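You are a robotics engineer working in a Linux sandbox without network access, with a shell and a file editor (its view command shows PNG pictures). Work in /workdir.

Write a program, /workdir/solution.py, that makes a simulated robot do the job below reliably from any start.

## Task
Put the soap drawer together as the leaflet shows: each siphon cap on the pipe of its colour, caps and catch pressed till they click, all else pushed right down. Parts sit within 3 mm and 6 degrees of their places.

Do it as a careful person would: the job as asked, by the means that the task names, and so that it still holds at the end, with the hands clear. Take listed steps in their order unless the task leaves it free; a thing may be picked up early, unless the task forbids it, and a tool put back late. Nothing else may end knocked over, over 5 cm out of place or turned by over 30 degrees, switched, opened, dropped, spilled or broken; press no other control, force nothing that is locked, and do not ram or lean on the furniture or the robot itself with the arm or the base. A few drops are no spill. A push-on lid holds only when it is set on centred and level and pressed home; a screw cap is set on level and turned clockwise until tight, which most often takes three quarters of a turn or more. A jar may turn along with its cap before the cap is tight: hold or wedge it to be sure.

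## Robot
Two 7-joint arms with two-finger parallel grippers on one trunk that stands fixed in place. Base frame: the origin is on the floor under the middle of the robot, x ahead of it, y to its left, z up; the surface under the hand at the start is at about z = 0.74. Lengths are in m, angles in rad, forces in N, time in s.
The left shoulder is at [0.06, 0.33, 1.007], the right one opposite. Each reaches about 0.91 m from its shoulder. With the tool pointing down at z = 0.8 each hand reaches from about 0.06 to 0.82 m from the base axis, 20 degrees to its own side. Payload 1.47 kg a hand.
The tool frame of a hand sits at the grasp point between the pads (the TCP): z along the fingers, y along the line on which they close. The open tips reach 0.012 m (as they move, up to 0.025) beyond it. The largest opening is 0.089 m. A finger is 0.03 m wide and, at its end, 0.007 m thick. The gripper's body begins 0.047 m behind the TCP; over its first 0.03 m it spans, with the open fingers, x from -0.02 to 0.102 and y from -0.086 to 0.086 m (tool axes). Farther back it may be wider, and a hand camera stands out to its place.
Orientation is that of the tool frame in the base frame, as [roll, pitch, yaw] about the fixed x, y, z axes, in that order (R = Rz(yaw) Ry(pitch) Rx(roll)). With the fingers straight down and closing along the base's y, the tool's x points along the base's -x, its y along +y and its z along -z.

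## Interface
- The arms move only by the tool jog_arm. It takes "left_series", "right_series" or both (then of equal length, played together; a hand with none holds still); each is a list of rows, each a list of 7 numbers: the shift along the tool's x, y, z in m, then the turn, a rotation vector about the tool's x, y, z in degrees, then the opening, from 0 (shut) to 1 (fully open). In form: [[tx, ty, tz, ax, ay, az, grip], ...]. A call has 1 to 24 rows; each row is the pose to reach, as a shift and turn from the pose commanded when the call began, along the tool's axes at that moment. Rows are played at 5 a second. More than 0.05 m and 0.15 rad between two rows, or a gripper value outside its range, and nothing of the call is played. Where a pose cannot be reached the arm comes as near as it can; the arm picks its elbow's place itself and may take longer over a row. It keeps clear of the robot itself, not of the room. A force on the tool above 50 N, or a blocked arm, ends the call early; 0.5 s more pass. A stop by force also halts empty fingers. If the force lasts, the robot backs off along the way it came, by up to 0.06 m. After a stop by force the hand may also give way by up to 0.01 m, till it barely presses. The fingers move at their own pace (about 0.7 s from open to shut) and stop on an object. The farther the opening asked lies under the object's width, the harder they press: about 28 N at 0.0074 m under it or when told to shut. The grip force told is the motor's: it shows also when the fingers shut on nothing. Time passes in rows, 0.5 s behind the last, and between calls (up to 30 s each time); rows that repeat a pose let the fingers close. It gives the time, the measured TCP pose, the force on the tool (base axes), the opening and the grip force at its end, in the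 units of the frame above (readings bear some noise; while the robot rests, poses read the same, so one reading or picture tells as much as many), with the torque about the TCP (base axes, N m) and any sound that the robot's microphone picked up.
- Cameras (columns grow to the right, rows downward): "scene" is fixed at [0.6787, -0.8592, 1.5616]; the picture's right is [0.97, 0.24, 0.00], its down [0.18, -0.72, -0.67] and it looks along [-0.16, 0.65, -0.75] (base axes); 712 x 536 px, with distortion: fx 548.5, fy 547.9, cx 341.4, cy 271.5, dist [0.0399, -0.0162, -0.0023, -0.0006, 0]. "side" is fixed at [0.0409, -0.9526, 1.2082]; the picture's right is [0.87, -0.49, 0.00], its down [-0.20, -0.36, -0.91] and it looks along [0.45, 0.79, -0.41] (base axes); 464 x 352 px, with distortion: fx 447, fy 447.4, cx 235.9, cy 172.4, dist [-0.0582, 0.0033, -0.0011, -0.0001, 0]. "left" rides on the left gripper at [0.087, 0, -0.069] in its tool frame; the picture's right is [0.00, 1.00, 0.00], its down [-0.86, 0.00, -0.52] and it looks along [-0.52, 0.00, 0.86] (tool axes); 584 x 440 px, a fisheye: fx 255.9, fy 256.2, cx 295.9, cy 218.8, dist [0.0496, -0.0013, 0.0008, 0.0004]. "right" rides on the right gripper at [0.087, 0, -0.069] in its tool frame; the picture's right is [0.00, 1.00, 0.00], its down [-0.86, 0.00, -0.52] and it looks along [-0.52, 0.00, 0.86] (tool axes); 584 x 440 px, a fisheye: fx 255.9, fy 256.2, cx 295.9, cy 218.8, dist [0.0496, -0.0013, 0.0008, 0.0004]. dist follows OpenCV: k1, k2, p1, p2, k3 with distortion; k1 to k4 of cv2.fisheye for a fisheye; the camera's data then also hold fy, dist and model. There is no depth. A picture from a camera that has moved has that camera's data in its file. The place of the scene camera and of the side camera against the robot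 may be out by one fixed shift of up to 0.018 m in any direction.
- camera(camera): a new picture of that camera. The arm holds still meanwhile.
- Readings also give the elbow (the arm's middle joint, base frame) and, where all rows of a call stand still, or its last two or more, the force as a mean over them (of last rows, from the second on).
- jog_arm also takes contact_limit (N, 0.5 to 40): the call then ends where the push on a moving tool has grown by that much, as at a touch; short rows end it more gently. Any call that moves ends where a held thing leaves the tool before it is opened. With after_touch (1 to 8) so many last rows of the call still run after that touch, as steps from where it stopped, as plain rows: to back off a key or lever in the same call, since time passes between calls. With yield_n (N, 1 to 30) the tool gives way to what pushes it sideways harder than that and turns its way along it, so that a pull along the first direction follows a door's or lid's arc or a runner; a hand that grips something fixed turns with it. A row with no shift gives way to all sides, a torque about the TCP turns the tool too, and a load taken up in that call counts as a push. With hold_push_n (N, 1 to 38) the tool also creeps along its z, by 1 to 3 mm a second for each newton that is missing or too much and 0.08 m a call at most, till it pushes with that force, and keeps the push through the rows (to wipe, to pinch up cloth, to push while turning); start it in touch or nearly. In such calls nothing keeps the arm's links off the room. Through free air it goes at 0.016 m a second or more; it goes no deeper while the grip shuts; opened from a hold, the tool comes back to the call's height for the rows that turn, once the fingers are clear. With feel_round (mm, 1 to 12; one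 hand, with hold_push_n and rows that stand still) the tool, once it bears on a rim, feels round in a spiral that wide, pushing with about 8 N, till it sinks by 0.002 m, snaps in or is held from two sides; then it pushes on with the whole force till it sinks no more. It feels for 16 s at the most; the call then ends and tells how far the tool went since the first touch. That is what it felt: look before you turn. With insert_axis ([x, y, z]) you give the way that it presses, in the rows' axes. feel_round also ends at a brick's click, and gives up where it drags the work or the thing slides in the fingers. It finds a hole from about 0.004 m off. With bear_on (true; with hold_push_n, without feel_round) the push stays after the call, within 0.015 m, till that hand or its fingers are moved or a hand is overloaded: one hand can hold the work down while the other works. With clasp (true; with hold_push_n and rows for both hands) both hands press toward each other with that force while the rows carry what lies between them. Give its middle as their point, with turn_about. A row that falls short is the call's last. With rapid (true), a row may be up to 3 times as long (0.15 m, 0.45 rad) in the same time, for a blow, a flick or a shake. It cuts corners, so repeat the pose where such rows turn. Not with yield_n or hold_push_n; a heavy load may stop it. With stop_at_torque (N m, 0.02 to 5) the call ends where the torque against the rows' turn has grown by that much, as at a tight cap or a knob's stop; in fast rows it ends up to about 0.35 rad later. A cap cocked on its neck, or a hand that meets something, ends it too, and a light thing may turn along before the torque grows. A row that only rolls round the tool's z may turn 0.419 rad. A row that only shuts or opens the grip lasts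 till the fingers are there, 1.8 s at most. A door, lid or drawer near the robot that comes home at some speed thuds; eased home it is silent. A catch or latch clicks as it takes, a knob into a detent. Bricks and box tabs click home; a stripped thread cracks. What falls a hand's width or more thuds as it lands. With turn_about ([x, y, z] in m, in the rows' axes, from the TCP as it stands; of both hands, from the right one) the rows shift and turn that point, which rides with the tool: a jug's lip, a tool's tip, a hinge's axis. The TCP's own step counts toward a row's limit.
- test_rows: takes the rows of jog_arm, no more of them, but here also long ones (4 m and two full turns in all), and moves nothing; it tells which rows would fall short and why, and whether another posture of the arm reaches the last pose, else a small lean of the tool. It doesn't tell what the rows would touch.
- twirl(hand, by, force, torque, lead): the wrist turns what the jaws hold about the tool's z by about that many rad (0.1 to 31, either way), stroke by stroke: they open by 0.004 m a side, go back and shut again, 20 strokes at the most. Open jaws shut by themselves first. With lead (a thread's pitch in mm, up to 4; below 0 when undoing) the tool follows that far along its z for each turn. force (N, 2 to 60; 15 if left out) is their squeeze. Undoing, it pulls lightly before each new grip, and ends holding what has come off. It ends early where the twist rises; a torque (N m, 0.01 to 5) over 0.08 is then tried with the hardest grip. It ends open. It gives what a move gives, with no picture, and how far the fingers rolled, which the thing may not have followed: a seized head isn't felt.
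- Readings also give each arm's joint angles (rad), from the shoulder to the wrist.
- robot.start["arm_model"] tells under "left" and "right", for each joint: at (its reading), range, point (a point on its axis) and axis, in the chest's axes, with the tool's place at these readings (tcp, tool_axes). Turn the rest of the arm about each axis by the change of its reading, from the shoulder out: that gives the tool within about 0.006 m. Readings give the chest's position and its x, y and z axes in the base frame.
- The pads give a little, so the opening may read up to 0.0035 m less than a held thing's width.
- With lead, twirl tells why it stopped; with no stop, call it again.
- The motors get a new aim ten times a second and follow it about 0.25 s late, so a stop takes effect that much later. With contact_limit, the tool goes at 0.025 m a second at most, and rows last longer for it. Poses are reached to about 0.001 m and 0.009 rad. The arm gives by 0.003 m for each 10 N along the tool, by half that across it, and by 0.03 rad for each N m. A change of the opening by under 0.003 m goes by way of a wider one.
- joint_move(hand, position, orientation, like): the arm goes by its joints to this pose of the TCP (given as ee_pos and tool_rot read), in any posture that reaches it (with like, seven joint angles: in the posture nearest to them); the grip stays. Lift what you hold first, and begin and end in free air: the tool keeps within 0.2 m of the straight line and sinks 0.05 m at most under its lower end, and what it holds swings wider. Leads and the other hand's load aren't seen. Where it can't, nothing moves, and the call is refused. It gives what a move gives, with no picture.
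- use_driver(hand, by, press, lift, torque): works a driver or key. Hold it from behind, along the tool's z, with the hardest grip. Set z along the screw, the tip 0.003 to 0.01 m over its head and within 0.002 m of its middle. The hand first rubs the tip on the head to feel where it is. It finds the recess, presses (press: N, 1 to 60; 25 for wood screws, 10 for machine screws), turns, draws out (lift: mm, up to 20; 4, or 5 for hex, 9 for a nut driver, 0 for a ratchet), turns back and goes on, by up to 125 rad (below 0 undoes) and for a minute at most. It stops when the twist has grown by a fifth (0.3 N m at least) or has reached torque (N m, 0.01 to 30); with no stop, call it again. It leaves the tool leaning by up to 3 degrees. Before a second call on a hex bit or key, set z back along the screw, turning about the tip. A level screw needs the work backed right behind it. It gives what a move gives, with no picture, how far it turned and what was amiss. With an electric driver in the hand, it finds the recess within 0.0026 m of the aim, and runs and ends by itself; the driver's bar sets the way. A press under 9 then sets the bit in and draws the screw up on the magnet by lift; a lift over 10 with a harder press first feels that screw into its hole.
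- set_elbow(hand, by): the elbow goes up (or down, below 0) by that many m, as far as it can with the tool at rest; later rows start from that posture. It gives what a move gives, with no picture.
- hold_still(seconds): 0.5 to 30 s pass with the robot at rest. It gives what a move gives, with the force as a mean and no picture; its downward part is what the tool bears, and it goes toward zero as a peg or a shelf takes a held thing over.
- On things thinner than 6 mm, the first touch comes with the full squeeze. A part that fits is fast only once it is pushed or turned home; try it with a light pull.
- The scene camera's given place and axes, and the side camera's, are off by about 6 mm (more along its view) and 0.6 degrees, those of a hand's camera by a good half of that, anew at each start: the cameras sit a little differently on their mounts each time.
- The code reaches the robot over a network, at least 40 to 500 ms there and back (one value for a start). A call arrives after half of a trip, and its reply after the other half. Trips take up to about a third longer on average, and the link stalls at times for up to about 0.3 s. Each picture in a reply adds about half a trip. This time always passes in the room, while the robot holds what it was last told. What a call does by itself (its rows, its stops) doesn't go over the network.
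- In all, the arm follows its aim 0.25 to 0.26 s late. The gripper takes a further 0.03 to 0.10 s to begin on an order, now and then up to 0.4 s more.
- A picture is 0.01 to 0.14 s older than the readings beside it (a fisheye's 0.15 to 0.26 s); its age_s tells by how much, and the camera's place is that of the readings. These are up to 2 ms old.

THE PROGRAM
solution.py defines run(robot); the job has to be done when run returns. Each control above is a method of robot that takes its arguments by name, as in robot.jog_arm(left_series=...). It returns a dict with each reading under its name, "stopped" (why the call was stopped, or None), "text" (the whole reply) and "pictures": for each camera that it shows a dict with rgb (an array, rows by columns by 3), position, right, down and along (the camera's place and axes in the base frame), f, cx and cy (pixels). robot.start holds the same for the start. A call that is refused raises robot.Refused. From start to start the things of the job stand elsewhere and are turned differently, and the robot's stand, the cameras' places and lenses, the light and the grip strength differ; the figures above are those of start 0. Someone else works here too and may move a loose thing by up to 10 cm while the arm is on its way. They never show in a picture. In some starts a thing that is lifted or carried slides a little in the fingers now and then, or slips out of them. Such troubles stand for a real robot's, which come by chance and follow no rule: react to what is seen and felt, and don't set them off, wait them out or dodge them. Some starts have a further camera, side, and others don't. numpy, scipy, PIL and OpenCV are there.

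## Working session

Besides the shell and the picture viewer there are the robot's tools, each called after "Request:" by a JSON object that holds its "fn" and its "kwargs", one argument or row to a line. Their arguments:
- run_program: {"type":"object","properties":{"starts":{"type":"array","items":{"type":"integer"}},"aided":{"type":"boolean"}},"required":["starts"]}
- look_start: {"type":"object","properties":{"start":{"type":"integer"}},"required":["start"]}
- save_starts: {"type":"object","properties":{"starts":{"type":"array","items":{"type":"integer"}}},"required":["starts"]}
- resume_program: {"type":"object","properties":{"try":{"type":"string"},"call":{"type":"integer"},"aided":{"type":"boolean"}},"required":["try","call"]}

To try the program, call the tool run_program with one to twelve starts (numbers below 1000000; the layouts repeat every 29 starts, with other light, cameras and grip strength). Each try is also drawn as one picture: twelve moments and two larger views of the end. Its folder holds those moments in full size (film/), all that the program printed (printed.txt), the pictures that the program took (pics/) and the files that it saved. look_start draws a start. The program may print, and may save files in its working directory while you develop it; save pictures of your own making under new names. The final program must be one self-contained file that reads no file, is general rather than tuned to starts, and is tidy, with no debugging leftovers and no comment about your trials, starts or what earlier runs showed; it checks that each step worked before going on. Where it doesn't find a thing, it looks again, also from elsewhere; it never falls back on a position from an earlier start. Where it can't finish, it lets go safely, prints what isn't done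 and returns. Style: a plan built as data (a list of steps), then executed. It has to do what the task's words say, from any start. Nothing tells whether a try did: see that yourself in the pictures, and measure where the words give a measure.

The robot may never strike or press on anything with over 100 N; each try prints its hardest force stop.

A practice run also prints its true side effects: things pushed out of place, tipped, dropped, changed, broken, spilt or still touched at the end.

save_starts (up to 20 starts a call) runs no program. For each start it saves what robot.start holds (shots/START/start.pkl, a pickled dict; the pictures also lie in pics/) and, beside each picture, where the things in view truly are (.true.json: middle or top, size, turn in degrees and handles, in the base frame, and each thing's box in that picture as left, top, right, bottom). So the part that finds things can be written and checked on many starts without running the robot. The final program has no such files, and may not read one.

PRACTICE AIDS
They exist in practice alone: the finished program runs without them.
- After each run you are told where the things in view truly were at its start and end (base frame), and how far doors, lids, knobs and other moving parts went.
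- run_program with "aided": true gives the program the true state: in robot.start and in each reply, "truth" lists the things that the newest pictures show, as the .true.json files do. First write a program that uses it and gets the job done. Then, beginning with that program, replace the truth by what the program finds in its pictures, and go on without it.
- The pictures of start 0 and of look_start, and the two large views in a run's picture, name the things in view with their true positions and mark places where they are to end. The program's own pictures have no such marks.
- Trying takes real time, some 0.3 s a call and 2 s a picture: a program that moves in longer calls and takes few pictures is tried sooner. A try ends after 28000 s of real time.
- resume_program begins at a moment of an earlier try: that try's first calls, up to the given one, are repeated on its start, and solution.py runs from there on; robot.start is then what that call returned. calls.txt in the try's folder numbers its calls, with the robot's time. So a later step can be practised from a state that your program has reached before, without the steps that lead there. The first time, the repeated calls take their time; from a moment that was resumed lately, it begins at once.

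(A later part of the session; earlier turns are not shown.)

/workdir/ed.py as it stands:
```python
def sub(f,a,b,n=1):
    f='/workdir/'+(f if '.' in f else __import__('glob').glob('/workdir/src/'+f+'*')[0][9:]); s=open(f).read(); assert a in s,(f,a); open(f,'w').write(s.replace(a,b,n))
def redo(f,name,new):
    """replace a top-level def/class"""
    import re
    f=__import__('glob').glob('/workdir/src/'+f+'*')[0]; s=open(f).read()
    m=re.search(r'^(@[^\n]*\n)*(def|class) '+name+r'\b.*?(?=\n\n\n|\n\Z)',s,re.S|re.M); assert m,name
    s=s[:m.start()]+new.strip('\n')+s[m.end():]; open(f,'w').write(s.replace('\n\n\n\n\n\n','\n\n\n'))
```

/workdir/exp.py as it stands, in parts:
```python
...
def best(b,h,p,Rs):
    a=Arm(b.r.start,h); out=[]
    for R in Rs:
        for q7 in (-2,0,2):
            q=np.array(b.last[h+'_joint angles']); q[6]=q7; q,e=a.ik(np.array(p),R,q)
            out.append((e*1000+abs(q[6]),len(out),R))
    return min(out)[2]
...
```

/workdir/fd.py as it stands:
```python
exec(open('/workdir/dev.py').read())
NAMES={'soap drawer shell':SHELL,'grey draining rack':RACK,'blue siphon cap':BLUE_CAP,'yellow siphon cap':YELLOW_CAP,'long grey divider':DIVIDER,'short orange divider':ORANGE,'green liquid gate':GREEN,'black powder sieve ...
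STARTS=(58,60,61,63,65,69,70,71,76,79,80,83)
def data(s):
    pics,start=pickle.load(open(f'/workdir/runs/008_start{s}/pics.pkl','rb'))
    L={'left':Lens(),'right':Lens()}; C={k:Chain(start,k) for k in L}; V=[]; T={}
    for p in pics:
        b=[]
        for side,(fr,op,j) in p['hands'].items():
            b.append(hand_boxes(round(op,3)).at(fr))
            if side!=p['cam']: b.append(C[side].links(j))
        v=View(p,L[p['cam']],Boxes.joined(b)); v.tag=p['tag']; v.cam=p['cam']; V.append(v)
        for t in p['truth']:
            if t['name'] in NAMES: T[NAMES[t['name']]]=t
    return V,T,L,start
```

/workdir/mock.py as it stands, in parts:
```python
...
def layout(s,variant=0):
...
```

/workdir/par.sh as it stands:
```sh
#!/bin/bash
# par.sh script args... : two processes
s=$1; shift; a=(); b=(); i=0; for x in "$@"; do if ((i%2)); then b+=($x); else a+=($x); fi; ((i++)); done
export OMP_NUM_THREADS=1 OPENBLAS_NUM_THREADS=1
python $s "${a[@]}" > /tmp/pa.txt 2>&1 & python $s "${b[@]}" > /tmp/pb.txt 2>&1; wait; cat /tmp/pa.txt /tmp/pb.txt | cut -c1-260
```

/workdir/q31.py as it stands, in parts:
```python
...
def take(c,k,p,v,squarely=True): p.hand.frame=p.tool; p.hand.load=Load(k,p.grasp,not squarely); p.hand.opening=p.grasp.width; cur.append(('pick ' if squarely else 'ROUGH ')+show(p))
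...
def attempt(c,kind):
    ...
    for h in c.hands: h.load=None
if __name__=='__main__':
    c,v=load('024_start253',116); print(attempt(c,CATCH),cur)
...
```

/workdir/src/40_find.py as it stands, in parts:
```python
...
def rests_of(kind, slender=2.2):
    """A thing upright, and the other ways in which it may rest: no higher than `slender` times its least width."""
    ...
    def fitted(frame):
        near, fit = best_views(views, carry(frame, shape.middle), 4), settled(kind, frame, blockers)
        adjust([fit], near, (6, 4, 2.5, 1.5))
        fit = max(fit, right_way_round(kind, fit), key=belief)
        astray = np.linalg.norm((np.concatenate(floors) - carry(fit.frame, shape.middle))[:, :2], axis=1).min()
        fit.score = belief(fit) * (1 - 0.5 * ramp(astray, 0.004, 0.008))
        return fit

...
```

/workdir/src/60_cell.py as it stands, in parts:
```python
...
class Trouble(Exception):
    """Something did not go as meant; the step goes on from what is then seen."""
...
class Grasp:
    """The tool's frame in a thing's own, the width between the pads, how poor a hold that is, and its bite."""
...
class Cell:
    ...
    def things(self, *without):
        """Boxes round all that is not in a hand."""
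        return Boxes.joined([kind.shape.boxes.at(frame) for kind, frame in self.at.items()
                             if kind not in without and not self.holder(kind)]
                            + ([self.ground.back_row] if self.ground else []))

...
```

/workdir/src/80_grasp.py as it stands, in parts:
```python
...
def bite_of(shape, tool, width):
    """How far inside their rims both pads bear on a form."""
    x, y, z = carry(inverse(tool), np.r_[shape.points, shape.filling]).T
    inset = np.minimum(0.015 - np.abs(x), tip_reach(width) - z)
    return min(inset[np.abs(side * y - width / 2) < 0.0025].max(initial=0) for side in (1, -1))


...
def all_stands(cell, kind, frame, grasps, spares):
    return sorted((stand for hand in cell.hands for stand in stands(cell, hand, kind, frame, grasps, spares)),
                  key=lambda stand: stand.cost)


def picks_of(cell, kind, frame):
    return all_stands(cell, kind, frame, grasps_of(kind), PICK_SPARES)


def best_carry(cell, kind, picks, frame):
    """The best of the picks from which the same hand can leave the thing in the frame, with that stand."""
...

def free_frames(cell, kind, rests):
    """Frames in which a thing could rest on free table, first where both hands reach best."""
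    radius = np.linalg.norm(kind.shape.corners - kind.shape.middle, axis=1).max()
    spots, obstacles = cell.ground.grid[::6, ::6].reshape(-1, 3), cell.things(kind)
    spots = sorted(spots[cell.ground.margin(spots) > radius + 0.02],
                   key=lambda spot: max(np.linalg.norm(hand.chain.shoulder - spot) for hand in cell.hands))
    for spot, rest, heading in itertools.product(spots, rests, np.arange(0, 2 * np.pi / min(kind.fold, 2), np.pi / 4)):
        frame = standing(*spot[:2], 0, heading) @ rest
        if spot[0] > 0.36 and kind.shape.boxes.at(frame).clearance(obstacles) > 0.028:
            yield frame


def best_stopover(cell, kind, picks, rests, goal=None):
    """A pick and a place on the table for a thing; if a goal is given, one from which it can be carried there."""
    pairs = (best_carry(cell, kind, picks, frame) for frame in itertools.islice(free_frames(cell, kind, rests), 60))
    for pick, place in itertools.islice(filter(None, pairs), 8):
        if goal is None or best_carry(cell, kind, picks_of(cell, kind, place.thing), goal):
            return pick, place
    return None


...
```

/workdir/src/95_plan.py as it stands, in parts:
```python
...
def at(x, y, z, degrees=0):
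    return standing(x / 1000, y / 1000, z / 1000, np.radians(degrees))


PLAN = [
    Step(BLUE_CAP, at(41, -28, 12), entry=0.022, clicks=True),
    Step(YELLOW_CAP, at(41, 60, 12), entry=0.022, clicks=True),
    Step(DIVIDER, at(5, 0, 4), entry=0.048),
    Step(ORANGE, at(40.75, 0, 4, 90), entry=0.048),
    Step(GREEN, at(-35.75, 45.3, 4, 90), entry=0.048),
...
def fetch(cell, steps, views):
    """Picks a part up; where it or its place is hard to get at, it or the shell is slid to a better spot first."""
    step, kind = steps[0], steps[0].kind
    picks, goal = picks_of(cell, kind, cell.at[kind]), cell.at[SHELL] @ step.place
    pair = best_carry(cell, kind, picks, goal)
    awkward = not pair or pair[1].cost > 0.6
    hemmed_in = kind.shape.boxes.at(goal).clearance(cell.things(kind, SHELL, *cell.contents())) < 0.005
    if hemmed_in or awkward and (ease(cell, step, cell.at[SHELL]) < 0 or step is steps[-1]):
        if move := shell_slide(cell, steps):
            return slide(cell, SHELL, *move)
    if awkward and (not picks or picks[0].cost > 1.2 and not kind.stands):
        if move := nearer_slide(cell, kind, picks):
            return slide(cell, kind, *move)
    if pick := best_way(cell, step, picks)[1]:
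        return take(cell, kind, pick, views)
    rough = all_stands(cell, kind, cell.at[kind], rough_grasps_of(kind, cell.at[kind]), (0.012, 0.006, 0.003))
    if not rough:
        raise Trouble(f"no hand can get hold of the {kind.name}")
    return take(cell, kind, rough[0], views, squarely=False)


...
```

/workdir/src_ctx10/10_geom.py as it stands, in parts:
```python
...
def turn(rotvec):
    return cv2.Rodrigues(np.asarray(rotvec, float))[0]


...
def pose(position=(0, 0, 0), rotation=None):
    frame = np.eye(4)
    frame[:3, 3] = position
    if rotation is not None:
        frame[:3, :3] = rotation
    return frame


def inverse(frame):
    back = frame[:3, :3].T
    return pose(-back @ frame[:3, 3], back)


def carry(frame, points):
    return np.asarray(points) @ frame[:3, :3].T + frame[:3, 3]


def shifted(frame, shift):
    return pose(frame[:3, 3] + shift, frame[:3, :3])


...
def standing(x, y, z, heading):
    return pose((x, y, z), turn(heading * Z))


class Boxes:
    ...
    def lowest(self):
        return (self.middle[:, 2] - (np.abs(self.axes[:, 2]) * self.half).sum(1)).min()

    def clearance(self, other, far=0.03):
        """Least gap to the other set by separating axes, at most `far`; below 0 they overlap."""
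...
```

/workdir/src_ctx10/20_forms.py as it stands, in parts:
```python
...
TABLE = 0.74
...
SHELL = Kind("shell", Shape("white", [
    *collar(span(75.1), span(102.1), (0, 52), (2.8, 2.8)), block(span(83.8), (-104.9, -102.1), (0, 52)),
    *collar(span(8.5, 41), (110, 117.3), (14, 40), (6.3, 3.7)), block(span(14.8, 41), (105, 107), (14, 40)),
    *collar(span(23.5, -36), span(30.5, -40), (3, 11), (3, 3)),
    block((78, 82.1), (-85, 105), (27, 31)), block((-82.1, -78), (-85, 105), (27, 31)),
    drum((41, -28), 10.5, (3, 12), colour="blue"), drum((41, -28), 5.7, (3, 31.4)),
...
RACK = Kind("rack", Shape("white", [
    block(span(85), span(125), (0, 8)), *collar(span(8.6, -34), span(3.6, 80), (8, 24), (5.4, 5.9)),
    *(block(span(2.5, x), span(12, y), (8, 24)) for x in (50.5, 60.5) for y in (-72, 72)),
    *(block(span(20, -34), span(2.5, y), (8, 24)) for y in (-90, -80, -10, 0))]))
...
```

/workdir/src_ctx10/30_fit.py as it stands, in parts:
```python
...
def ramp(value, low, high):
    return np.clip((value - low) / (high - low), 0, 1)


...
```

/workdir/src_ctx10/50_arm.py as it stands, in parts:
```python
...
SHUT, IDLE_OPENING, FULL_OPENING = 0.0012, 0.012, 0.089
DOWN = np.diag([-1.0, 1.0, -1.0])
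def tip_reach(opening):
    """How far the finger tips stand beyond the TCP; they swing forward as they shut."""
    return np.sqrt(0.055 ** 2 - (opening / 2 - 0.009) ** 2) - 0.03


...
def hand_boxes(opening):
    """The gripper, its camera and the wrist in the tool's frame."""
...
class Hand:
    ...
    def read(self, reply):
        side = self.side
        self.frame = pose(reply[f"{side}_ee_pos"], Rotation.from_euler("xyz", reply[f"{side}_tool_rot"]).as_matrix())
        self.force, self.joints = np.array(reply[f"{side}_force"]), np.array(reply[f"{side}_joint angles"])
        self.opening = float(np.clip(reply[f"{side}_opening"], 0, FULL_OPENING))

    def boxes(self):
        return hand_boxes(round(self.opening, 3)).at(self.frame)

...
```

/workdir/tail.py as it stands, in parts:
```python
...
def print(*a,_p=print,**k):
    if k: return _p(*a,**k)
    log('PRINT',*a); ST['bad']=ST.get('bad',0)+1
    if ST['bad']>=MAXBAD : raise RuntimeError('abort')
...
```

```bash
cd /workdir && cat > /tmp/e.py <<'EOF'
exec(open('/workdir/ed.py').read())
redo('80','rough_grasps_of','''
def rough_grasps_of(kind, frame, leans):
    """Grasps on whatever of a thing comes between the pads; they do for getting it out of a corner or from afar."""
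    points, grasps = carry(frame, np.r_[kind.shape.points, kind.shape.filling]), []
    for heading, lean, aside, depth in itertools.product(
            np.arange(24) * np.pi / 12, leans, (0, 0.008, -0.008, 0.014, -0.014), (0.02, 0.012, 0.006)):
        rotation = turn(heading * Z) @ turn(lean * Y) @ DOWN
        local = points @ rotation
        along = local[:, 0].mean() + aside
        beside = local[np.abs(local[:, 0] - along) < 0.015]
        if len(beside) > 20:
            tip = min(beside[:, 2].min() + depth, beside[:, 2].max() - 0.001)
            pinched = beside[beside[:, 2] <= tip, 1]
            if len(pinched) > 20 and 0.002 < (width := np.ptp(pinched)) < FULL_OPENING - 0.005:
                middle = (pinched.min() + pinched.max()) / 2
                tool = pose(rotation @ (along, middle, tip - tip_reach(width)), rotation)
                tool = shifted(tool, Z * max(0.0, TABLE + 0.001 - hand_boxes(round(width, 3)).at(tool).lowest()))
                grasp = inverse(frame) @ tool
                if (bite := bite_of(kind.shape, grasp, width)) > 0.0005:
                    cost = 20 * abs(aside) + 10 * width - 20 * depth + 0.5 * ramp(bite, 0.005, 0.001)
                    grasps.append(Grasp(grasp, width, cost, bite))
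    return grasps
''')
sub('95','''    rough = all_stands(cell, kind, cell.at[kind], rough_grasps_of(kind, cell.at[kind]), (0.012, 0.006, 0.003))
    if not rough:
        raise Trouble(f"no hand can get hold of the {kind.name}")
    return take(cell, kind, rough[0], views, squarely=False)
''','''    for leans in ((0, 0.2, -0.2), (0.5, -0.5, 0.75, -0.75, 0.95, -0.95)):
        grasps = rough_grasps_of(kind, cell.at[kind], leans)
        if rough := all_stands(cell, kind, cell.at[kind], grasps, (0.012, 0.006, 0.003)):
            return take(cell, kind, rough[0], views, squarely=False)
    raise Trouble(f"no hand can get hold of the {kind.name}")
''')
EOF
python /tmp/e.py; time python q31.py
```

```text
True ['ROUGH r w32 t43 c1.28 b6.2', 'PUT r w32 t43 c1.22 b6.2[ 0.53 -0.14]', 'pick l w28 t24 c0.47 b5.7', 'HAND r w28 t45 c0.00 binf', 'in r w28 t24 c0.44 binf']
True ['pick l w68 t0 c1.17 b2.0', 'HAND r w3 t45 c0.00 binf', 'in r w3 t12 c0.15 binf']
True ['pick r w48 t5 c0.41 b1.6', 'PUT r w48 t12 c0.60 b1.6[ 0.42 -0.23]', 'pick l w68 t0 c1.16 b2.0', 'HAND r w3 t45 c0.00 binf', 'in r w3 t12 c0.15 binf']
real	0m35.045s
user	0m35.097s
sys	0m0.071s
```

```bash
cd /workdir && cat > q32.py <<'EOF'
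exec(open('/workdir/mock.py').read().split("if __name__")[0])
exec(open('/workdir/q31.py').read().split("if __name__")[0].split('\n',1)[1])
for seed in map(int,sys.argv[1:]):
    rng=np.random.default_rng(seed); s=int(rng.integers(29)); c=layout(s,s); k=int(rng.choice([0,2,3,4,5,6,7,8,8,9])); kind=PLAN[k].kind
    if len(c.at)<11: continue
    for st in PLAN[:k]: c.at[st.kind]=c.at[SHELL]@st.place; c.fitted.append(st.kind)
    rests=rests_of(kind)
    for _ in range(200):
        r=int(rng.integers(len(rests))); F=standing(rng.uniform(0.3,0.88),rng.uniform(-0.5,0.5),0,rng.uniform(0,6.3))@rests[r]
        if RACK in c.at and (np.abs(carry(inverse(c.at[RACK]),carry(F,kind.shape.middle))[:2])<(0.085,0.125)).all(): F=shifted(F,0.0082*Z)
        if kind.shape.boxes.at(F).clearance(c.things(kind))>0: break
    c.at[kind]=F; t=time.time(); ok=attempt(c,kind)
    print('ok ' if ok else 'BAD',seed,'L%d'%s,kind.name,np.round(carry(F,kind.shape.middle),2),'up',np.round(F[2,:3],1),'%.0fs'%(time.time()-t),'; '.join(cur).replace(' binf',''),flush=True)
EOF
timeout 570 ./par.sh q32.py $(seq 0 159) > /tmp/o.txt; cat /tmp/pa.txt /tmp/pb.txt | grep -c ^ok; cat /tmp/pa.txt /tmp/pb.txt | grep -v ^ok | cut -c1-300; pkill -f q32.py
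```

```text
159
BAD 108 L0 red catch [ 0.37 -0.15  0.75] up [-0.  0. -1.] 41s ROUGH l w12 t0 c-0.12 b12.0; PUT l w12 t0 c-0.12 b12.0[0.38 0.06]; SLIDE shell l w3 t0 c0.00 b14.5 [-6.  0.]; ROUGH l w6 t0 c-0.18 b12.0; PUT l w6 t0 c-0.18 b12.0[0.38 0.09]; ROUGH l w6 t0 c-0.18 b12.0; PUT l w6 t0 c-0.18 b12.0[0.38 0.09]
```

```bash
cd /workdir; cat /tmp/pa.txt /tmp/pb.txt | grep "catch" | cut -c1-230
```

```text
ok  14 L4 red catch [0.71 0.36 0.75] up [0. 1. 0.] 16s SLIDE shell l w3 t0 c0.00 b14.5 [-10.5   4.5]; pick l w28 t0 c0.00 b11.0; PUT l w28 t0 c0.04 b11.0[0.38 0.13]; pick l w28 t24 c0.47 b5.7; HAND r w28 t45 c0.00; in r w28 t24 c0
ok  28 L19 red catch [ 0.74 -0.47  0.75] up [0. 0. 1.] 1s pick r w28 t12 c0.13 b7.9; in r w28 t12 c0.11 b7.9
ok  40 L16 red catch [ 0.85 -0.44  0.75] up [0. 0. 1.] 0s pick r w28 t36 c0.81 b5.7; in r w28 t36 c0.81 b5.7
ok  42 L2 red catch [0.8  0.2  0.75] up [0. 1. 0.] 12s pick l w28 t24 c0.43 b8.0; PUT l w28 t24 c0.35 b8.0[0.38 0.01]; pick r w28 t24 c0.47 b5.7; HAND l w28 t45 c0.00; in l w28 t24 c0.50
ok  50 L22 red catch [0.62 0.47 0.75] up [0. 1. 0.] 5s pick l w28 t24 c0.47 b5.7; HAND r w28 t45 c0.00; in r w28 t24 c0.35
ok  56 L10 red catch [0.87 0.22 0.75] up [-1.  0.  0.] 10s ROUGH l w14 t29 c0.73 b12.6; PUT l w14 t0 c-0.02 b12.6[0.4 0. ]; pick l w14 t25 c0.64 b7.2; PUT l w14 t36 c1.04 b7.2[0.38 0.  ]; pick r w28 t0 c0.06 b9.0; in r w28 t0 c0.0
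ok  72 L27 red catch [ 0.43 -0.39  0.75] up [0. 1. 0.] 5s SLIDE shell l w3 t0 c0.00 b14.5 [-1.5 -4.5]; pick r w28 t24 c0.47 b5.7; HAND l w28 t45 c0.00; in l w28 t24 c0.35
ok  74 L5 red catch [0.69 0.17 0.75] up [-1.  0.  0.] 13s pick l w6 t0 c1.02 b10.0; HAND r w28 t45 c0.00; in r w28 t0 c0.00
ok  76 L16 red catch [0.7  0.22 0.75] up [-1.  0.  0.] 6s SLIDE shell l w3 t0 c0.00 b14.5 [-4.5  3. ]; pick l w6 t12 c1.11 b9.6; HAND r w28 t51 c0.00; in r w28 t0 c0.00
ok  80 L26 red catch [0.32 0.09 0.75] up [0. 0. 1.] 3s pick l w28 t0 c0.06 b9.0; in l w28 t0 c0.06 b9.0
ok  84 L18 red catch [0.73 0.38 0.75] up [0. 0. 1.] 1s pick l w28 t24 c0.37 b7.2; in l w28 t24 c0.37 b7.2
ok  96 L23 red catch [ 0.62 -0.01  0.75] up [-0.  0. -1.] 6s SLIDE shell l w3 t0 c0.00 b14.5 [-6.  -1.5]; pick r w28 t36 c0.81 b5.1; HAND l w28 t48 c0.00; in l w28 t48 c1.46
ok  100 L22 red catch [ 0.47 -0.46  0.75] up [0. 0. 1.] 2s pick r w28 t0 c0.06 b9.0; in r w28 t0 c0.06 b9.0
ok  104 L20 red catch [ 0.43 -0.37  0.75] up [-1.  0.  0.] 16s SLIDE shell l w3 t0 c0.00 b14.5 [-3.  -1.5]; pick r w6 t0 c1.02 b10.0; HAND l w28 t45 c0.00; in l w28 t0 c0.00
BAD 108 L0 red catch [ 0.37 -0.15  0.75] up [-0.  0. -1.] 41s ROUGH l w12 t0 c-0.12 b12.0; PUT l w12 t0 c-0.12 b12.0[0.38 0.06]; SLIDE shell l w3 t0 c0.00 b14.5 [-6.  0.]; ROUGH l w6 t0 c-0.18 b12.0; PUT l w6 t0 c-0.18 b12.0[0.38 
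ok  114 L4 red catch [0.55 0.2  0.76] up [-0.  0. -1.] 5s SLIDE shell l w3 t0 c0.00 b14.5 [-10.5   4.5]; pick l w28 t36 c0.81 b5.1; HAND r w28 t48 c0.00; in r w28 t48 c1.49
ok  120 L9 red catch [0.45 0.15 0.75] up [0. 0. 1.] 3s pick r w28 t0 c0.42 b6.6; in r w28 t0 c0.18 b6.6
ok  122 L25 red catch [0.59 0.27 0.75] up [0. 0. 1.] 1s pick l w28 t0 c0.06 b9.0; in l w28 t0 c0.06 b9.0
ok  124 L25 red catch [0.86 0.25 0.75] up [-0.  0. -1.] 3s pick l w28 t48 c1.42 b4.8; HAND r w28 t60 c0.00; in r w28 t12 c0.14
ok  144 L9 red catch [ 0.47 -0.41  0.75] up [-1.  0.  0.] 7s pick r w6 t0 c1.02 b10.0; HAND l w28 t45 c0.00; in l w28 t0 c0.00
ok  146 L25 red catch [ 0.55 -0.16  0.75] up [-1.  0.  0.] 9s pick r w6 t0 c1.06 b10.0; HAND l w28 t45 c0.00; in l w28 t0 c0.00
ok  5 L19 red catch [ 0.6  -0.21  0.75] up [0. 0. 1.] 3s pick r w28 t0 c0.06 b9.0; in r w28 t0 c0.06 b9.0
ok  9 L12 red catch [0.65 0.28 0.75] up [-0.  0. -1.] 8s SLIDE shell r w3 t0 c0.00 b14.5 [-16.5   4.5]; pick l w28 t48 c1.42 b4.8; HAND r w28 t60 c0.00; in r w28 t12 c0.09
ok  13 L25 red catch [ 0.77 -0.24  0.75] up [-0.  0. -1.] 3s pick r w28 t12 c0.45 b5.9; HAND l w28 t60 c0.00; in l w28 t48 c1.40
ok  17 L21 red catch [ 0.62 -0.13  0.75] up [0. 0. 1.] 2s pick r w28 t0 c0.30 b9.0; in r w28 t0 c0.06 b9.0
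ok  21 L8 red catch [ 0.71 -0.41  0.75] up [-1.  0.  0.] 11s pick r w6 t0 c1.02 b10.0; HAND l w28 t45 c0.00; in l w28 t12 c0.23
ok  37 L4 red catch [0.34 0.2  0.75] up [0. 1. 0.] 8s SLIDE shell l w3 t0 c0.00 b14.5 [-10.5   4.5]; pick l w28 t24 c0.47 b5.7; HAND r w28 t45 c0.00; in r w28 t24 c0.35
ok  47 L2 red catch [ 0.57 -0.4   0.75] up [0. 1. 0.] 6s pick r w28 t24 c0.47 b5.7; HAND l w28 t45 c0.00; in l w28 t24 c0.50
ok  55 L27 red catch [ 0.43 -0.27  0.75] up [0. 1. 0.] 9s SLIDE shell l w3 t0 c0.00 b14.5 [-1.5 -4.5]; pick r w28 t24 c0.47 b5.7; HAND l w28 t45 c0.00; in l w28 t24 c0.35
ok  77 L1 red catch [ 0.44 -0.17  0.75] up [0. 1. 0.] 12s ROUGH l w35 t0 c0.01 b8.7; PUT l w35 t0 c0.01 b8.7[ 0.38 -0.05]; pick l w28 t24 c0.47 b5.7; HAND r w28 t45 c0.00; in r w28 t24 c0.35
ok  115 L18 red catch [0.62 0.32 0.75] up [0. 0. 1.] 1s pick l w28 t24 c0.37 b7.2; in l w28 t24 c0.37 b7.2
ok  117 L3 red catch [ 0.65 -0.14  0.75] up [-1.  0.  0.] 11s SLIDE shell l w3 t12 c0.09 b12.6 [-12.    1.5]; ROUGH r w28 t0 c-0.12 b14.1; PUT r w28 t0 c-0.04 b14.1[ 0.38 -0.01]; pick r w14 t54 c2.20 b7.5; PUT r w14 t36 c1.06 b7.5
ok  125 L13 red catch [ 0.53 -0.32  0.75] up [0. 0. 1.] 1s pick r w28 t0 c0.06 b9.0; in r w28 t0 c0.06 b9.0
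ok  137 L14 red catch [0.55 0.13 0.75] up [0. 0. 1.] 2s pick r w28 t12 c0.11 b7.9; in r w28 t12 c0.19 b7.9
ok  141 L11 red catch [ 0.3  -0.32  0.75] up [-0.  0. -1.] 5s pick l w28 t12 c0.27 b5.9; HAND r w28 t60 c0.00; in r w28 t48 c1.40
ok  159 L25 red catch [ 0.51 -0.21  0.75] up [-1.  0.  0.] 9s pick l w6 t12 c1.11 b9.6; HAND r w28 t51 c0.00; in r w28 t0 c0.00
```

```bash
cd /workdir && cat > /tmp/e.py <<'EOF'
exec(open('/workdir/ed.py').read())
sub('80','''def free_frames(cell, kind, rests):
    """Frames in which a thing could rest on free table, first where both hands reach best."""''','''def free_frames(cell, kind, rests, spare):
    """Frames in which a thing could rest with so much free table round it, first where both hands reach best."""''')
sub('80','kind.shape.boxes.at(frame).clearance(obstacles) > 0.028:','kind.shape.boxes.at(frame).clearance(obstacles, spare) >= spare:')
sub('80','''    pairs = (best_carry(cell, kind, picks, frame) for frame in itertools.islice(free_frames(cell, kind, rests), 60))
    for pick, place in itertools.islice(filter(None, pairs), 8):
        if goal is None or best_carry(cell, kind, picks_of(cell, kind, place.thing), goal):
            return pick, place
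''','''    for spare in (0.07, 0.028):
        frames = itertools.islice(free_frames(cell, kind, rests, spare), 60)
        pairs = filter(None, (best_carry(cell, kind, picks, frame) for frame in frames))
        for pick, place in itertools.islice(pairs, 8):
            if goal is None or best_carry(cell, kind, picks_of(cell, kind, place.thing), goal):
                return pick, place
''')
EOF
python /tmp/e.py; ./par.sh q32.py 108 56 77 117 42 14;  ./par.sh mock.py 3 11 5 15 21 25 | cut -c1-400; ls runs/020_start180 runs/022_start180 | head -30; grep -n "start\b" src/*.py | grep robot
```

```text
BAD 108 L0 red catch [ 0.37 -0.15  0.75] up [-0.  0. -1.] 62s ROUGH l w12 t0 c-0.12 b12.0; PUT l w12 t0 c-0.12 b12.0[ 0.38 -0.24]; ROUGH l w6 t0 c-0.18 b12.0; PUT l w6 t0 c-0.18 b12.0[ 0.38 -0.24]; ROUGH l w6 t0 c-0.18 b12.0; PUT l w6 t0 c-0.18 b12.0[ 0.38 -0.
ok  77 L1 red catch [ 0.44 -0.17  0.75] up [0. 1. 0.] 22s ROUGH l w35 t0 c0.01 b8.7; PUT l w35 t0 c0.01 b8.7[ 0.53 -0.11]; pick l w28 t24 c0.47 b5.7; HAND r w28 t45 c0.00; in r w28 t24 c0.35
ok  42 L2 red catch [0.8  0.2  0.75] up [0. 1. 0.] 23s pick l w28 t24 c0.43 b8.0; PUT l w28 t24 c0.35 b8.0[0.38 0.01]; pick r w28 t24 c0.47 b5.7; HAND l w28 t45 c0.00; in l w28 t24 c0.50
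ok  56 L10 red catch [0.87 0.22 0.75] up [-1.  0.  0.] 18s ROUGH l w14 t29 c0.73 b12.6; PUT l w14 t0 c-0.02 b12.6[0.4 0. ]; pick l w14 t25 c0.64 b7.2; PUT l w14 t36 c1.04 b7.2[0.38 0.  ]; pick r w28 t0 c0.06 b9.0; in r w28 t0 c0.06 b9.0
ok  117 L3 red catch [ 0.65 -0.14  0.75] up [-1.  0.  0.] 25s SLIDE shell l w3 t12 c0.09 b12.6 [-12.    1.5]; ROUGH r w28 t0 c-0.12 b14.1; PUT r w28 t0 c-0.12 b14.1[0.39 0.1 ]; SLIDE shell l w3 t0 c0.00 b14.5 [-7.5  0. ]; pick l w6 t0 c1.02 b10.0; HAND r w28 t
ok  14 L4 red catch [0.71 0.36 0.75] up [0. 1. 0.] 24s SLIDE shell l w3 t0 c0.00 b14.5 [-10.5   4.5]; pick l w28 t0 c0.10 b11.0; PUT l w28 t0 c0.00 b11.0[ 0.38 -0.17]; pick l w28 t24 c0.47 b5.7; HAND r w28 t45 c0.00; in r w28 t24 c0.35
3 36s divider: SLIDE shell r w3 t0 c0.02 [ 0.  -1.5], pick l w48 t0 c0.35, HAND r w3 t45 c0.00, in r w3 t12 c0.09 | orange: pick l w3 t24 c0.47, in l w3 t24 c0.70 | gate: pick l w3 t36 c0.79, in l w3 t36 c0.90 | sieve: pick r w30 t36 c1.04, PUT r w30 t36 c1.10
5 20s cup: pick r w46 t24 c0.60, in r w46 t24 c1.56
21 33s cup: SLIDE e cup r w46 t48 c2.03 [-10.5 -16.5], pick r w60 t0 c0.06, in r w60 t0 c0.00 | catch: pick l w6 t0 c1.02, HAND r w28 t45 c0.00, in r w28 t0 c0.00
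11 26s divider: SLIDE shell r w3 t0 c0.00 [-7.5 -3. ], pick l w48 t0 c0.41, HAND r w3 t45 c0.00, in r w3 t0 c0.00 | cup: pick r w46 t42 c1.68, PUT r w46 t42 c1.42[0.38 0.06], pick r w60 t0 c0.00, in r w60 t0 c0.00
15 18s 
25 15s divider: SLIDE shell r w3 t0 c0.00 [-15.   0.], pick l w48 t12 c0.68, HAND r w3 t45 c0.00, in r w3 t0 c0.00
runs/020_start180:
calls.txt
film
film.png
printed.txt
solution.py

runs/022_start180:
calls.txt
film
film.png
printed.txt
solution.py
src/50_arm.py:116:        self.chain, self.lens = Chain(robot.start, side), Lens()
src/50_arm.py:118:        self.read(robot.start)
src/50_arm.py:120:        self.camera = inverse(self.frame) @ camera_frame(robot.start["pictures"][side])
```

```bash
cd /workdir && ls && cat build.sh && wc -l src/* && cat tail.py | head -150
```

```text
L
a.py
base.py
build.sh
cal004L.pkl
cal004R.pkl
collect.py
dev.py
e1.py
e2.py
e3.py
e4.py
e5.py
e6.py
e7.py
e8.py
ed.py
exp.py
fd.py
fitheld.py
found58.pkl
found60.pkl
found61.pkl
found63.pkl
found65.pkl
found69.pkl
found70.pkl
found71.pkl
found76.pkl
found79.pkl
found80.pkl
found83.pkl
grid.py
held.py
kin.py
m1.py
m2.py
m3.py
mock.py
o1.txt
o2.txt
par.sh
pics
q1.py
q10.py
q11.py
q12.py
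q13.py
q14.py
q15.py
q16.py
q17.py
q18.py
q19.py
q2.py
q20.py
q21.py
q22.py
q23.py
q24.py
q25.py
q26.py
q27.py
q28.py
q29.py
q3.py
q30.py
q31.py
q32.py
q4.py
q5.py
q6.py
q7.py
q8.py
q9.py
r0.pkl
r1.pkl
rp.py
runs
shots
solution.py
src
src_ctx10
src_ctx5
src_ctx6
src_ctx8
src_ctx9
start0
t.py
t1.py
t2.py
t3.py
t4.py
t5.py
t6.py
t7.py
t8.py
t9.py
tail.py
v
viz.py
#!/bin/sh
cd /workdir; cat src/[0-9]*.py > solution.py
[ "$1" = dev ] && cat tail.py >> solution.py
python -c "compile(open('solution.py').read(),'s','exec')" && wc -l solution.py
    17 src/00_head.py
   260 src/10_geom.py
   127 src/20_forms.py
   328 src/30_fit.py
   281 src/40_find.py
   197 src/50_arm.py
   218 src/60_cell.py
   202 src/70_look.py
   256 src/80_grasp.py
   188 src/90_act.py
   169 src/95_plan.py
  2243 total


# ================= dev harness =================
import pickle, time, traceback, sys
LOG=open('log.txt','w'); np.set_printoptions(precision=2,suppress=True,linewidth=200)
NAMES={'soap drawer shell':SHELL,'grey draining rack':RACK,'blue siphon cap':BLUE_CAP,'yellow siphon cap':YELLOW_CAP,'long grey divider':DIVIDER,'short orange divider':ORANGE,'green liquid gate':GREEN,'black powder sieve':SIEVE,'purple gel cup':CUP,'teal softener cover':COVER,'red release catch':CATCH,'white front panel':PANEL}
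ST=dict(t=0,n=0,depth=0,cell=None,pic=0,truth={})
def log(*a): print('%4d %5.0f'%(ST['n'],ST['t']),' '*ST['depth'],*a,file=LOG,flush=True)
def brief(x):
    if isinstance(x,Kind): return x.name
    if isinstance(x,Hand): return x.side
    if isinstance(x,Step): return x.kind.name
    if isinstance(x,Stand): return '[%s w%.0f o%.0f t%.0f c%.2f]'%(x.hand.side[0],x.grasp.width*1000,x.opening*1000,np.degrees(np.arccos(min(1,-x.tool[2,2]))),x.cost)
    if isinstance(x,(bool,np.bool_,str,type(None))): return str(x)
    if isinstance(x,float): return '%.4g'%x
    return ''
def fr(F): return '%s r%s'%(np.round(F[:3,3]*1000,1),np.round(np.degrees(turn_of(F[:3,:3])),1))
def traced(name,after=None):
    f=globals()[name]
    def g(*a,**k):
        log(name,*filter(None,map(brief,a))); ST['depth']+=1
        try: r=f(*a,**k)
        except Trouble as e: log('TROUBLE',e); raise
        finally: ST['depth']-=1
        if after: after(r,*a)
        return r
    globals()[name]=g
def state(c):
    return dict(n=ST['n'],at={k.name:F for k,F in c.at.items()},fitted=[k.name for k in c.fitted],hands={h.side:dict(frame=h.frame,opening=h.opening,joints=h.joints,lens=(h.lens.twist,h.lens.weight,h.lens.cast),camera=h.camera,load=h.load and (h.load.kind.name,h.load.grasp.frame,h.load.grasp.width)) for h in c.hands},ground=c.ground and (c.ground.inland.astype(np.float32),vars(c.ground.back_row)))
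INJECT=0
def drop(r,k):
    """dev only: lets a carried part fall now and then, to practise the recovery"""
    c=ST['cell']; rng=ST.setdefault('rng',np.random.default_rng(int(abs(r.start['left_ee_pos'][0]+r.start['right_ee_pos'][1])*1e4)))
    for h in c.hands:
        key=h.side+'_series'
        if h.load and not c.other(h).load and key in k and len(k)==1 and len(k[key])>4 and h.load.kind not in ST.setdefault('dropped',[]) and h.load.kind is not SHELL and rng.random()<INJECT:
            ST['dropped'].append(h.load.kind); rows=k[key][:rng.integers(2,len(k[key])+1)]; last=rows[-1][:6]
            if len(rows)>1: r.jog_arm(**{key:rows}); last=[0.]*6
            r.jog_arm(**{key:[last+[min(1,(h.opening+0.012)/FULL_OPENING)]]*2}); rep=r.jog_arm(**{key:[[0.]*7]*2}); ST['n']+=2
            log('INJECTED DROP',h.load.kind.name,'tool',np.round(np.array(rep[h.side+'_ee_pos'])*1000)); ST['bad']=ST.get('bad',0)-1
            return rep
class Spy:
    def __init__(s,r): s.r=r; s.start=r.start; s.Refused=r.Refused
    def __getattr__(s,name):
        def call(**k):
            rep=drop(s.r,k) if INJECT and name=='jog_arm' else None
            rep=rep or getattr(s.r,name)(**k); ST['n']+=1; ST['t']=rep.get('time',ST['t'])
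            for t in rep.get('truth') or []:
                if t['name'] in NAMES: ST['truth'][NAMES[t['name']]]=t
            odd={q:v for q,v in rep.items() if q not in s.start and q not in ('truth','every row is in reach') and 'mean' not in q and 'joints allow' not in q and q!='taken' and 'stopped in' not in q}
            if (rep['stopped'] and 'as much as was asked' not in rep['stopped'] or odd) and name!='test_rows': log('~',name,str(rep['stopped'])[:120],str(odd)[:120])
            if name=='test_rows' and odd: log('~ short',str(odd)[:140])
            if name=='camera':
                ST['pic']+=1; pickle.dump((rep['pictures'][k['camera']],k['camera'],state(ST['cell']),rep.get('truth')),open('p%03d.pkl'%ST['pic'],'wb'))
            return rep
        return call
_picture=picture
def picture(cell,hand):
    v=_picture(cell,hand); v.tag='%s%d'%(hand.side[0],ST['pic']); return v
_refit=refit
def refit(cell,kind,views,frame):
    f=_refit(cell,kind,views,frame); k=0; frames=[frame]; t=ST['truth'].get(kind)
    log('refit',kind.name,','.join(v.tag for v in views),'%.2f'%f.score,'alt%d'%k*bool(k),'d',np.round((f.frame-frames[k])[:3,3]*1000,1),'%.1fdeg'%np.degrees(gap(f.frame,frames[k])[1]),*(['err',np.round(1000*(carry(f.frame,kind.shape.middle)-t['centre']))] if t else [])); return f
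_adjust=adjust
def adjust(fits,*a,**k):
    r=_adjust(fits,*a,**k); ST.setdefault('scores',[]).append(round(float(fits[0].score),2)); return r
_gauge=regauge
def regauge(cell,hand,views,*a):
    ST['scores']=[]; r=_gauge(cell,hand,views,*a); t=ST['truth'].get(hand.load.kind)
    log('gauge',','.join(v.tag for v in views),'%.2f'%r.score,ST['scores'][:6],max(ST['scores']),fr(inverse(hand.frame)@r.frame@hand.load.grasp.frame),*(['err',np.round(1000*(carry(r.frame,r.shape.middle)-t['centre']))] if t else [])); return r
_search=search
def search(cell,kind,*a,**k):
    ST['searching']=1; f=_search(cell,kind,*a,**k); ST['searching']=0; t=ST['truth'].get(kind)
    if f is None or f.score<0.3 or kind is DIVIDER or len(a)>1 or (t and np.linalg.norm(carry(f.frame,kind.shape.middle)-t['centre'])>0.005): log('search',kind.name,f and ('%.2f'%f.score,fr(f.frame)),t and t['centre'])
    return f
_feel=Hand.feel
def feel(h,target,limit,*a):
    r=_feel(h,target,limit,*a); log('feel',limit,r,'left',np.round((h.frame-target)[:3,3]*1000,1),'F',h.force,*(['z%.1f'%((h.held()[2,3]-TABLE)*1000)] if h.load else [])); return r
Hand.feel=feel
_open=Hand.set_opening
def set_opening(h,o): _open(h,o); log('opening %.1f -> %.1f'%(o*1000,h.opening*1000),'F',h.force)
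Hand.set_opening=set_opening
for n in ('take_stock','locate','seize','put_down','hand_over','slide','press','unwind','survey','stand_clear','regroup','set_aside'): traced(n)
traced('insert',lambda r,*a: log('clicked',r))
traced('inspect',lambda r,c,s: log('=> seen',bool(r),'off',fr(inverse(c.at[SHELL]@s.place)@c.at[s.kind]),np.array(misplacement(c,s))*[1000,1000,57.3]))
traced('carry_out',lambda r,c,s: log('==== DONE' if r else '==== FAILED',s[0].kind.name))
_Cell=Cell
def Cell(r): ST['cell']=_Cell(r); return ST['cell']
_run=run
def print(*a,_p=print,**k):
    if k: return _p(*a,**k)
    log('PRINT',*a); ST['bad']=ST.get('bad',0)+1
    if ST['bad']>=MAXBAD : raise RuntimeError('abort')
MAXBAD=6
_co=carry_out
def carry_out(c,steps):
    ST['bad']=0
    try: return _co(c,steps) or True
    except RuntimeError: log('ABORT STEP',steps[0].kind.name); ST['bad']=0; ST['aborts']=ST.get('aborts',0)+1
    stand_clear(c); return ST['aborts']<3
_push=Hand.push
_rwr=right_way_round
def right_way_round(kind,fit):
    r=_rwr(kind,fit)
    if r is not fit and not ST.get('searching'): log('FLIP',kind.name,'%.2f -> %.2f'%(fit.score,r.score))
    return r
def push(h,f,*a,**k):
    _push(h,f,*a,**k); log('push',f,k or '','F',h.force,'tool',np.round(h.frame[:3,3]*1000,1),*(['z%.1f'%((h.held()[2,3]-TABLE)*1000)] if h.load else []))
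Hand.push=push
def run(robot):
    pickle.dump(dict(robot.start),open('start.pkl','wb'))
    try: _run(Spy(robot))
    except RuntimeError: log('ABORT')
    except Exception: log(traceback.format_exc()); sys.stdout.write(traceback.format_exc()[-300:])
    pickle.dump(state(ST['cell']),open('end.pkl','wb')); log('cpu',time.process_time())
```

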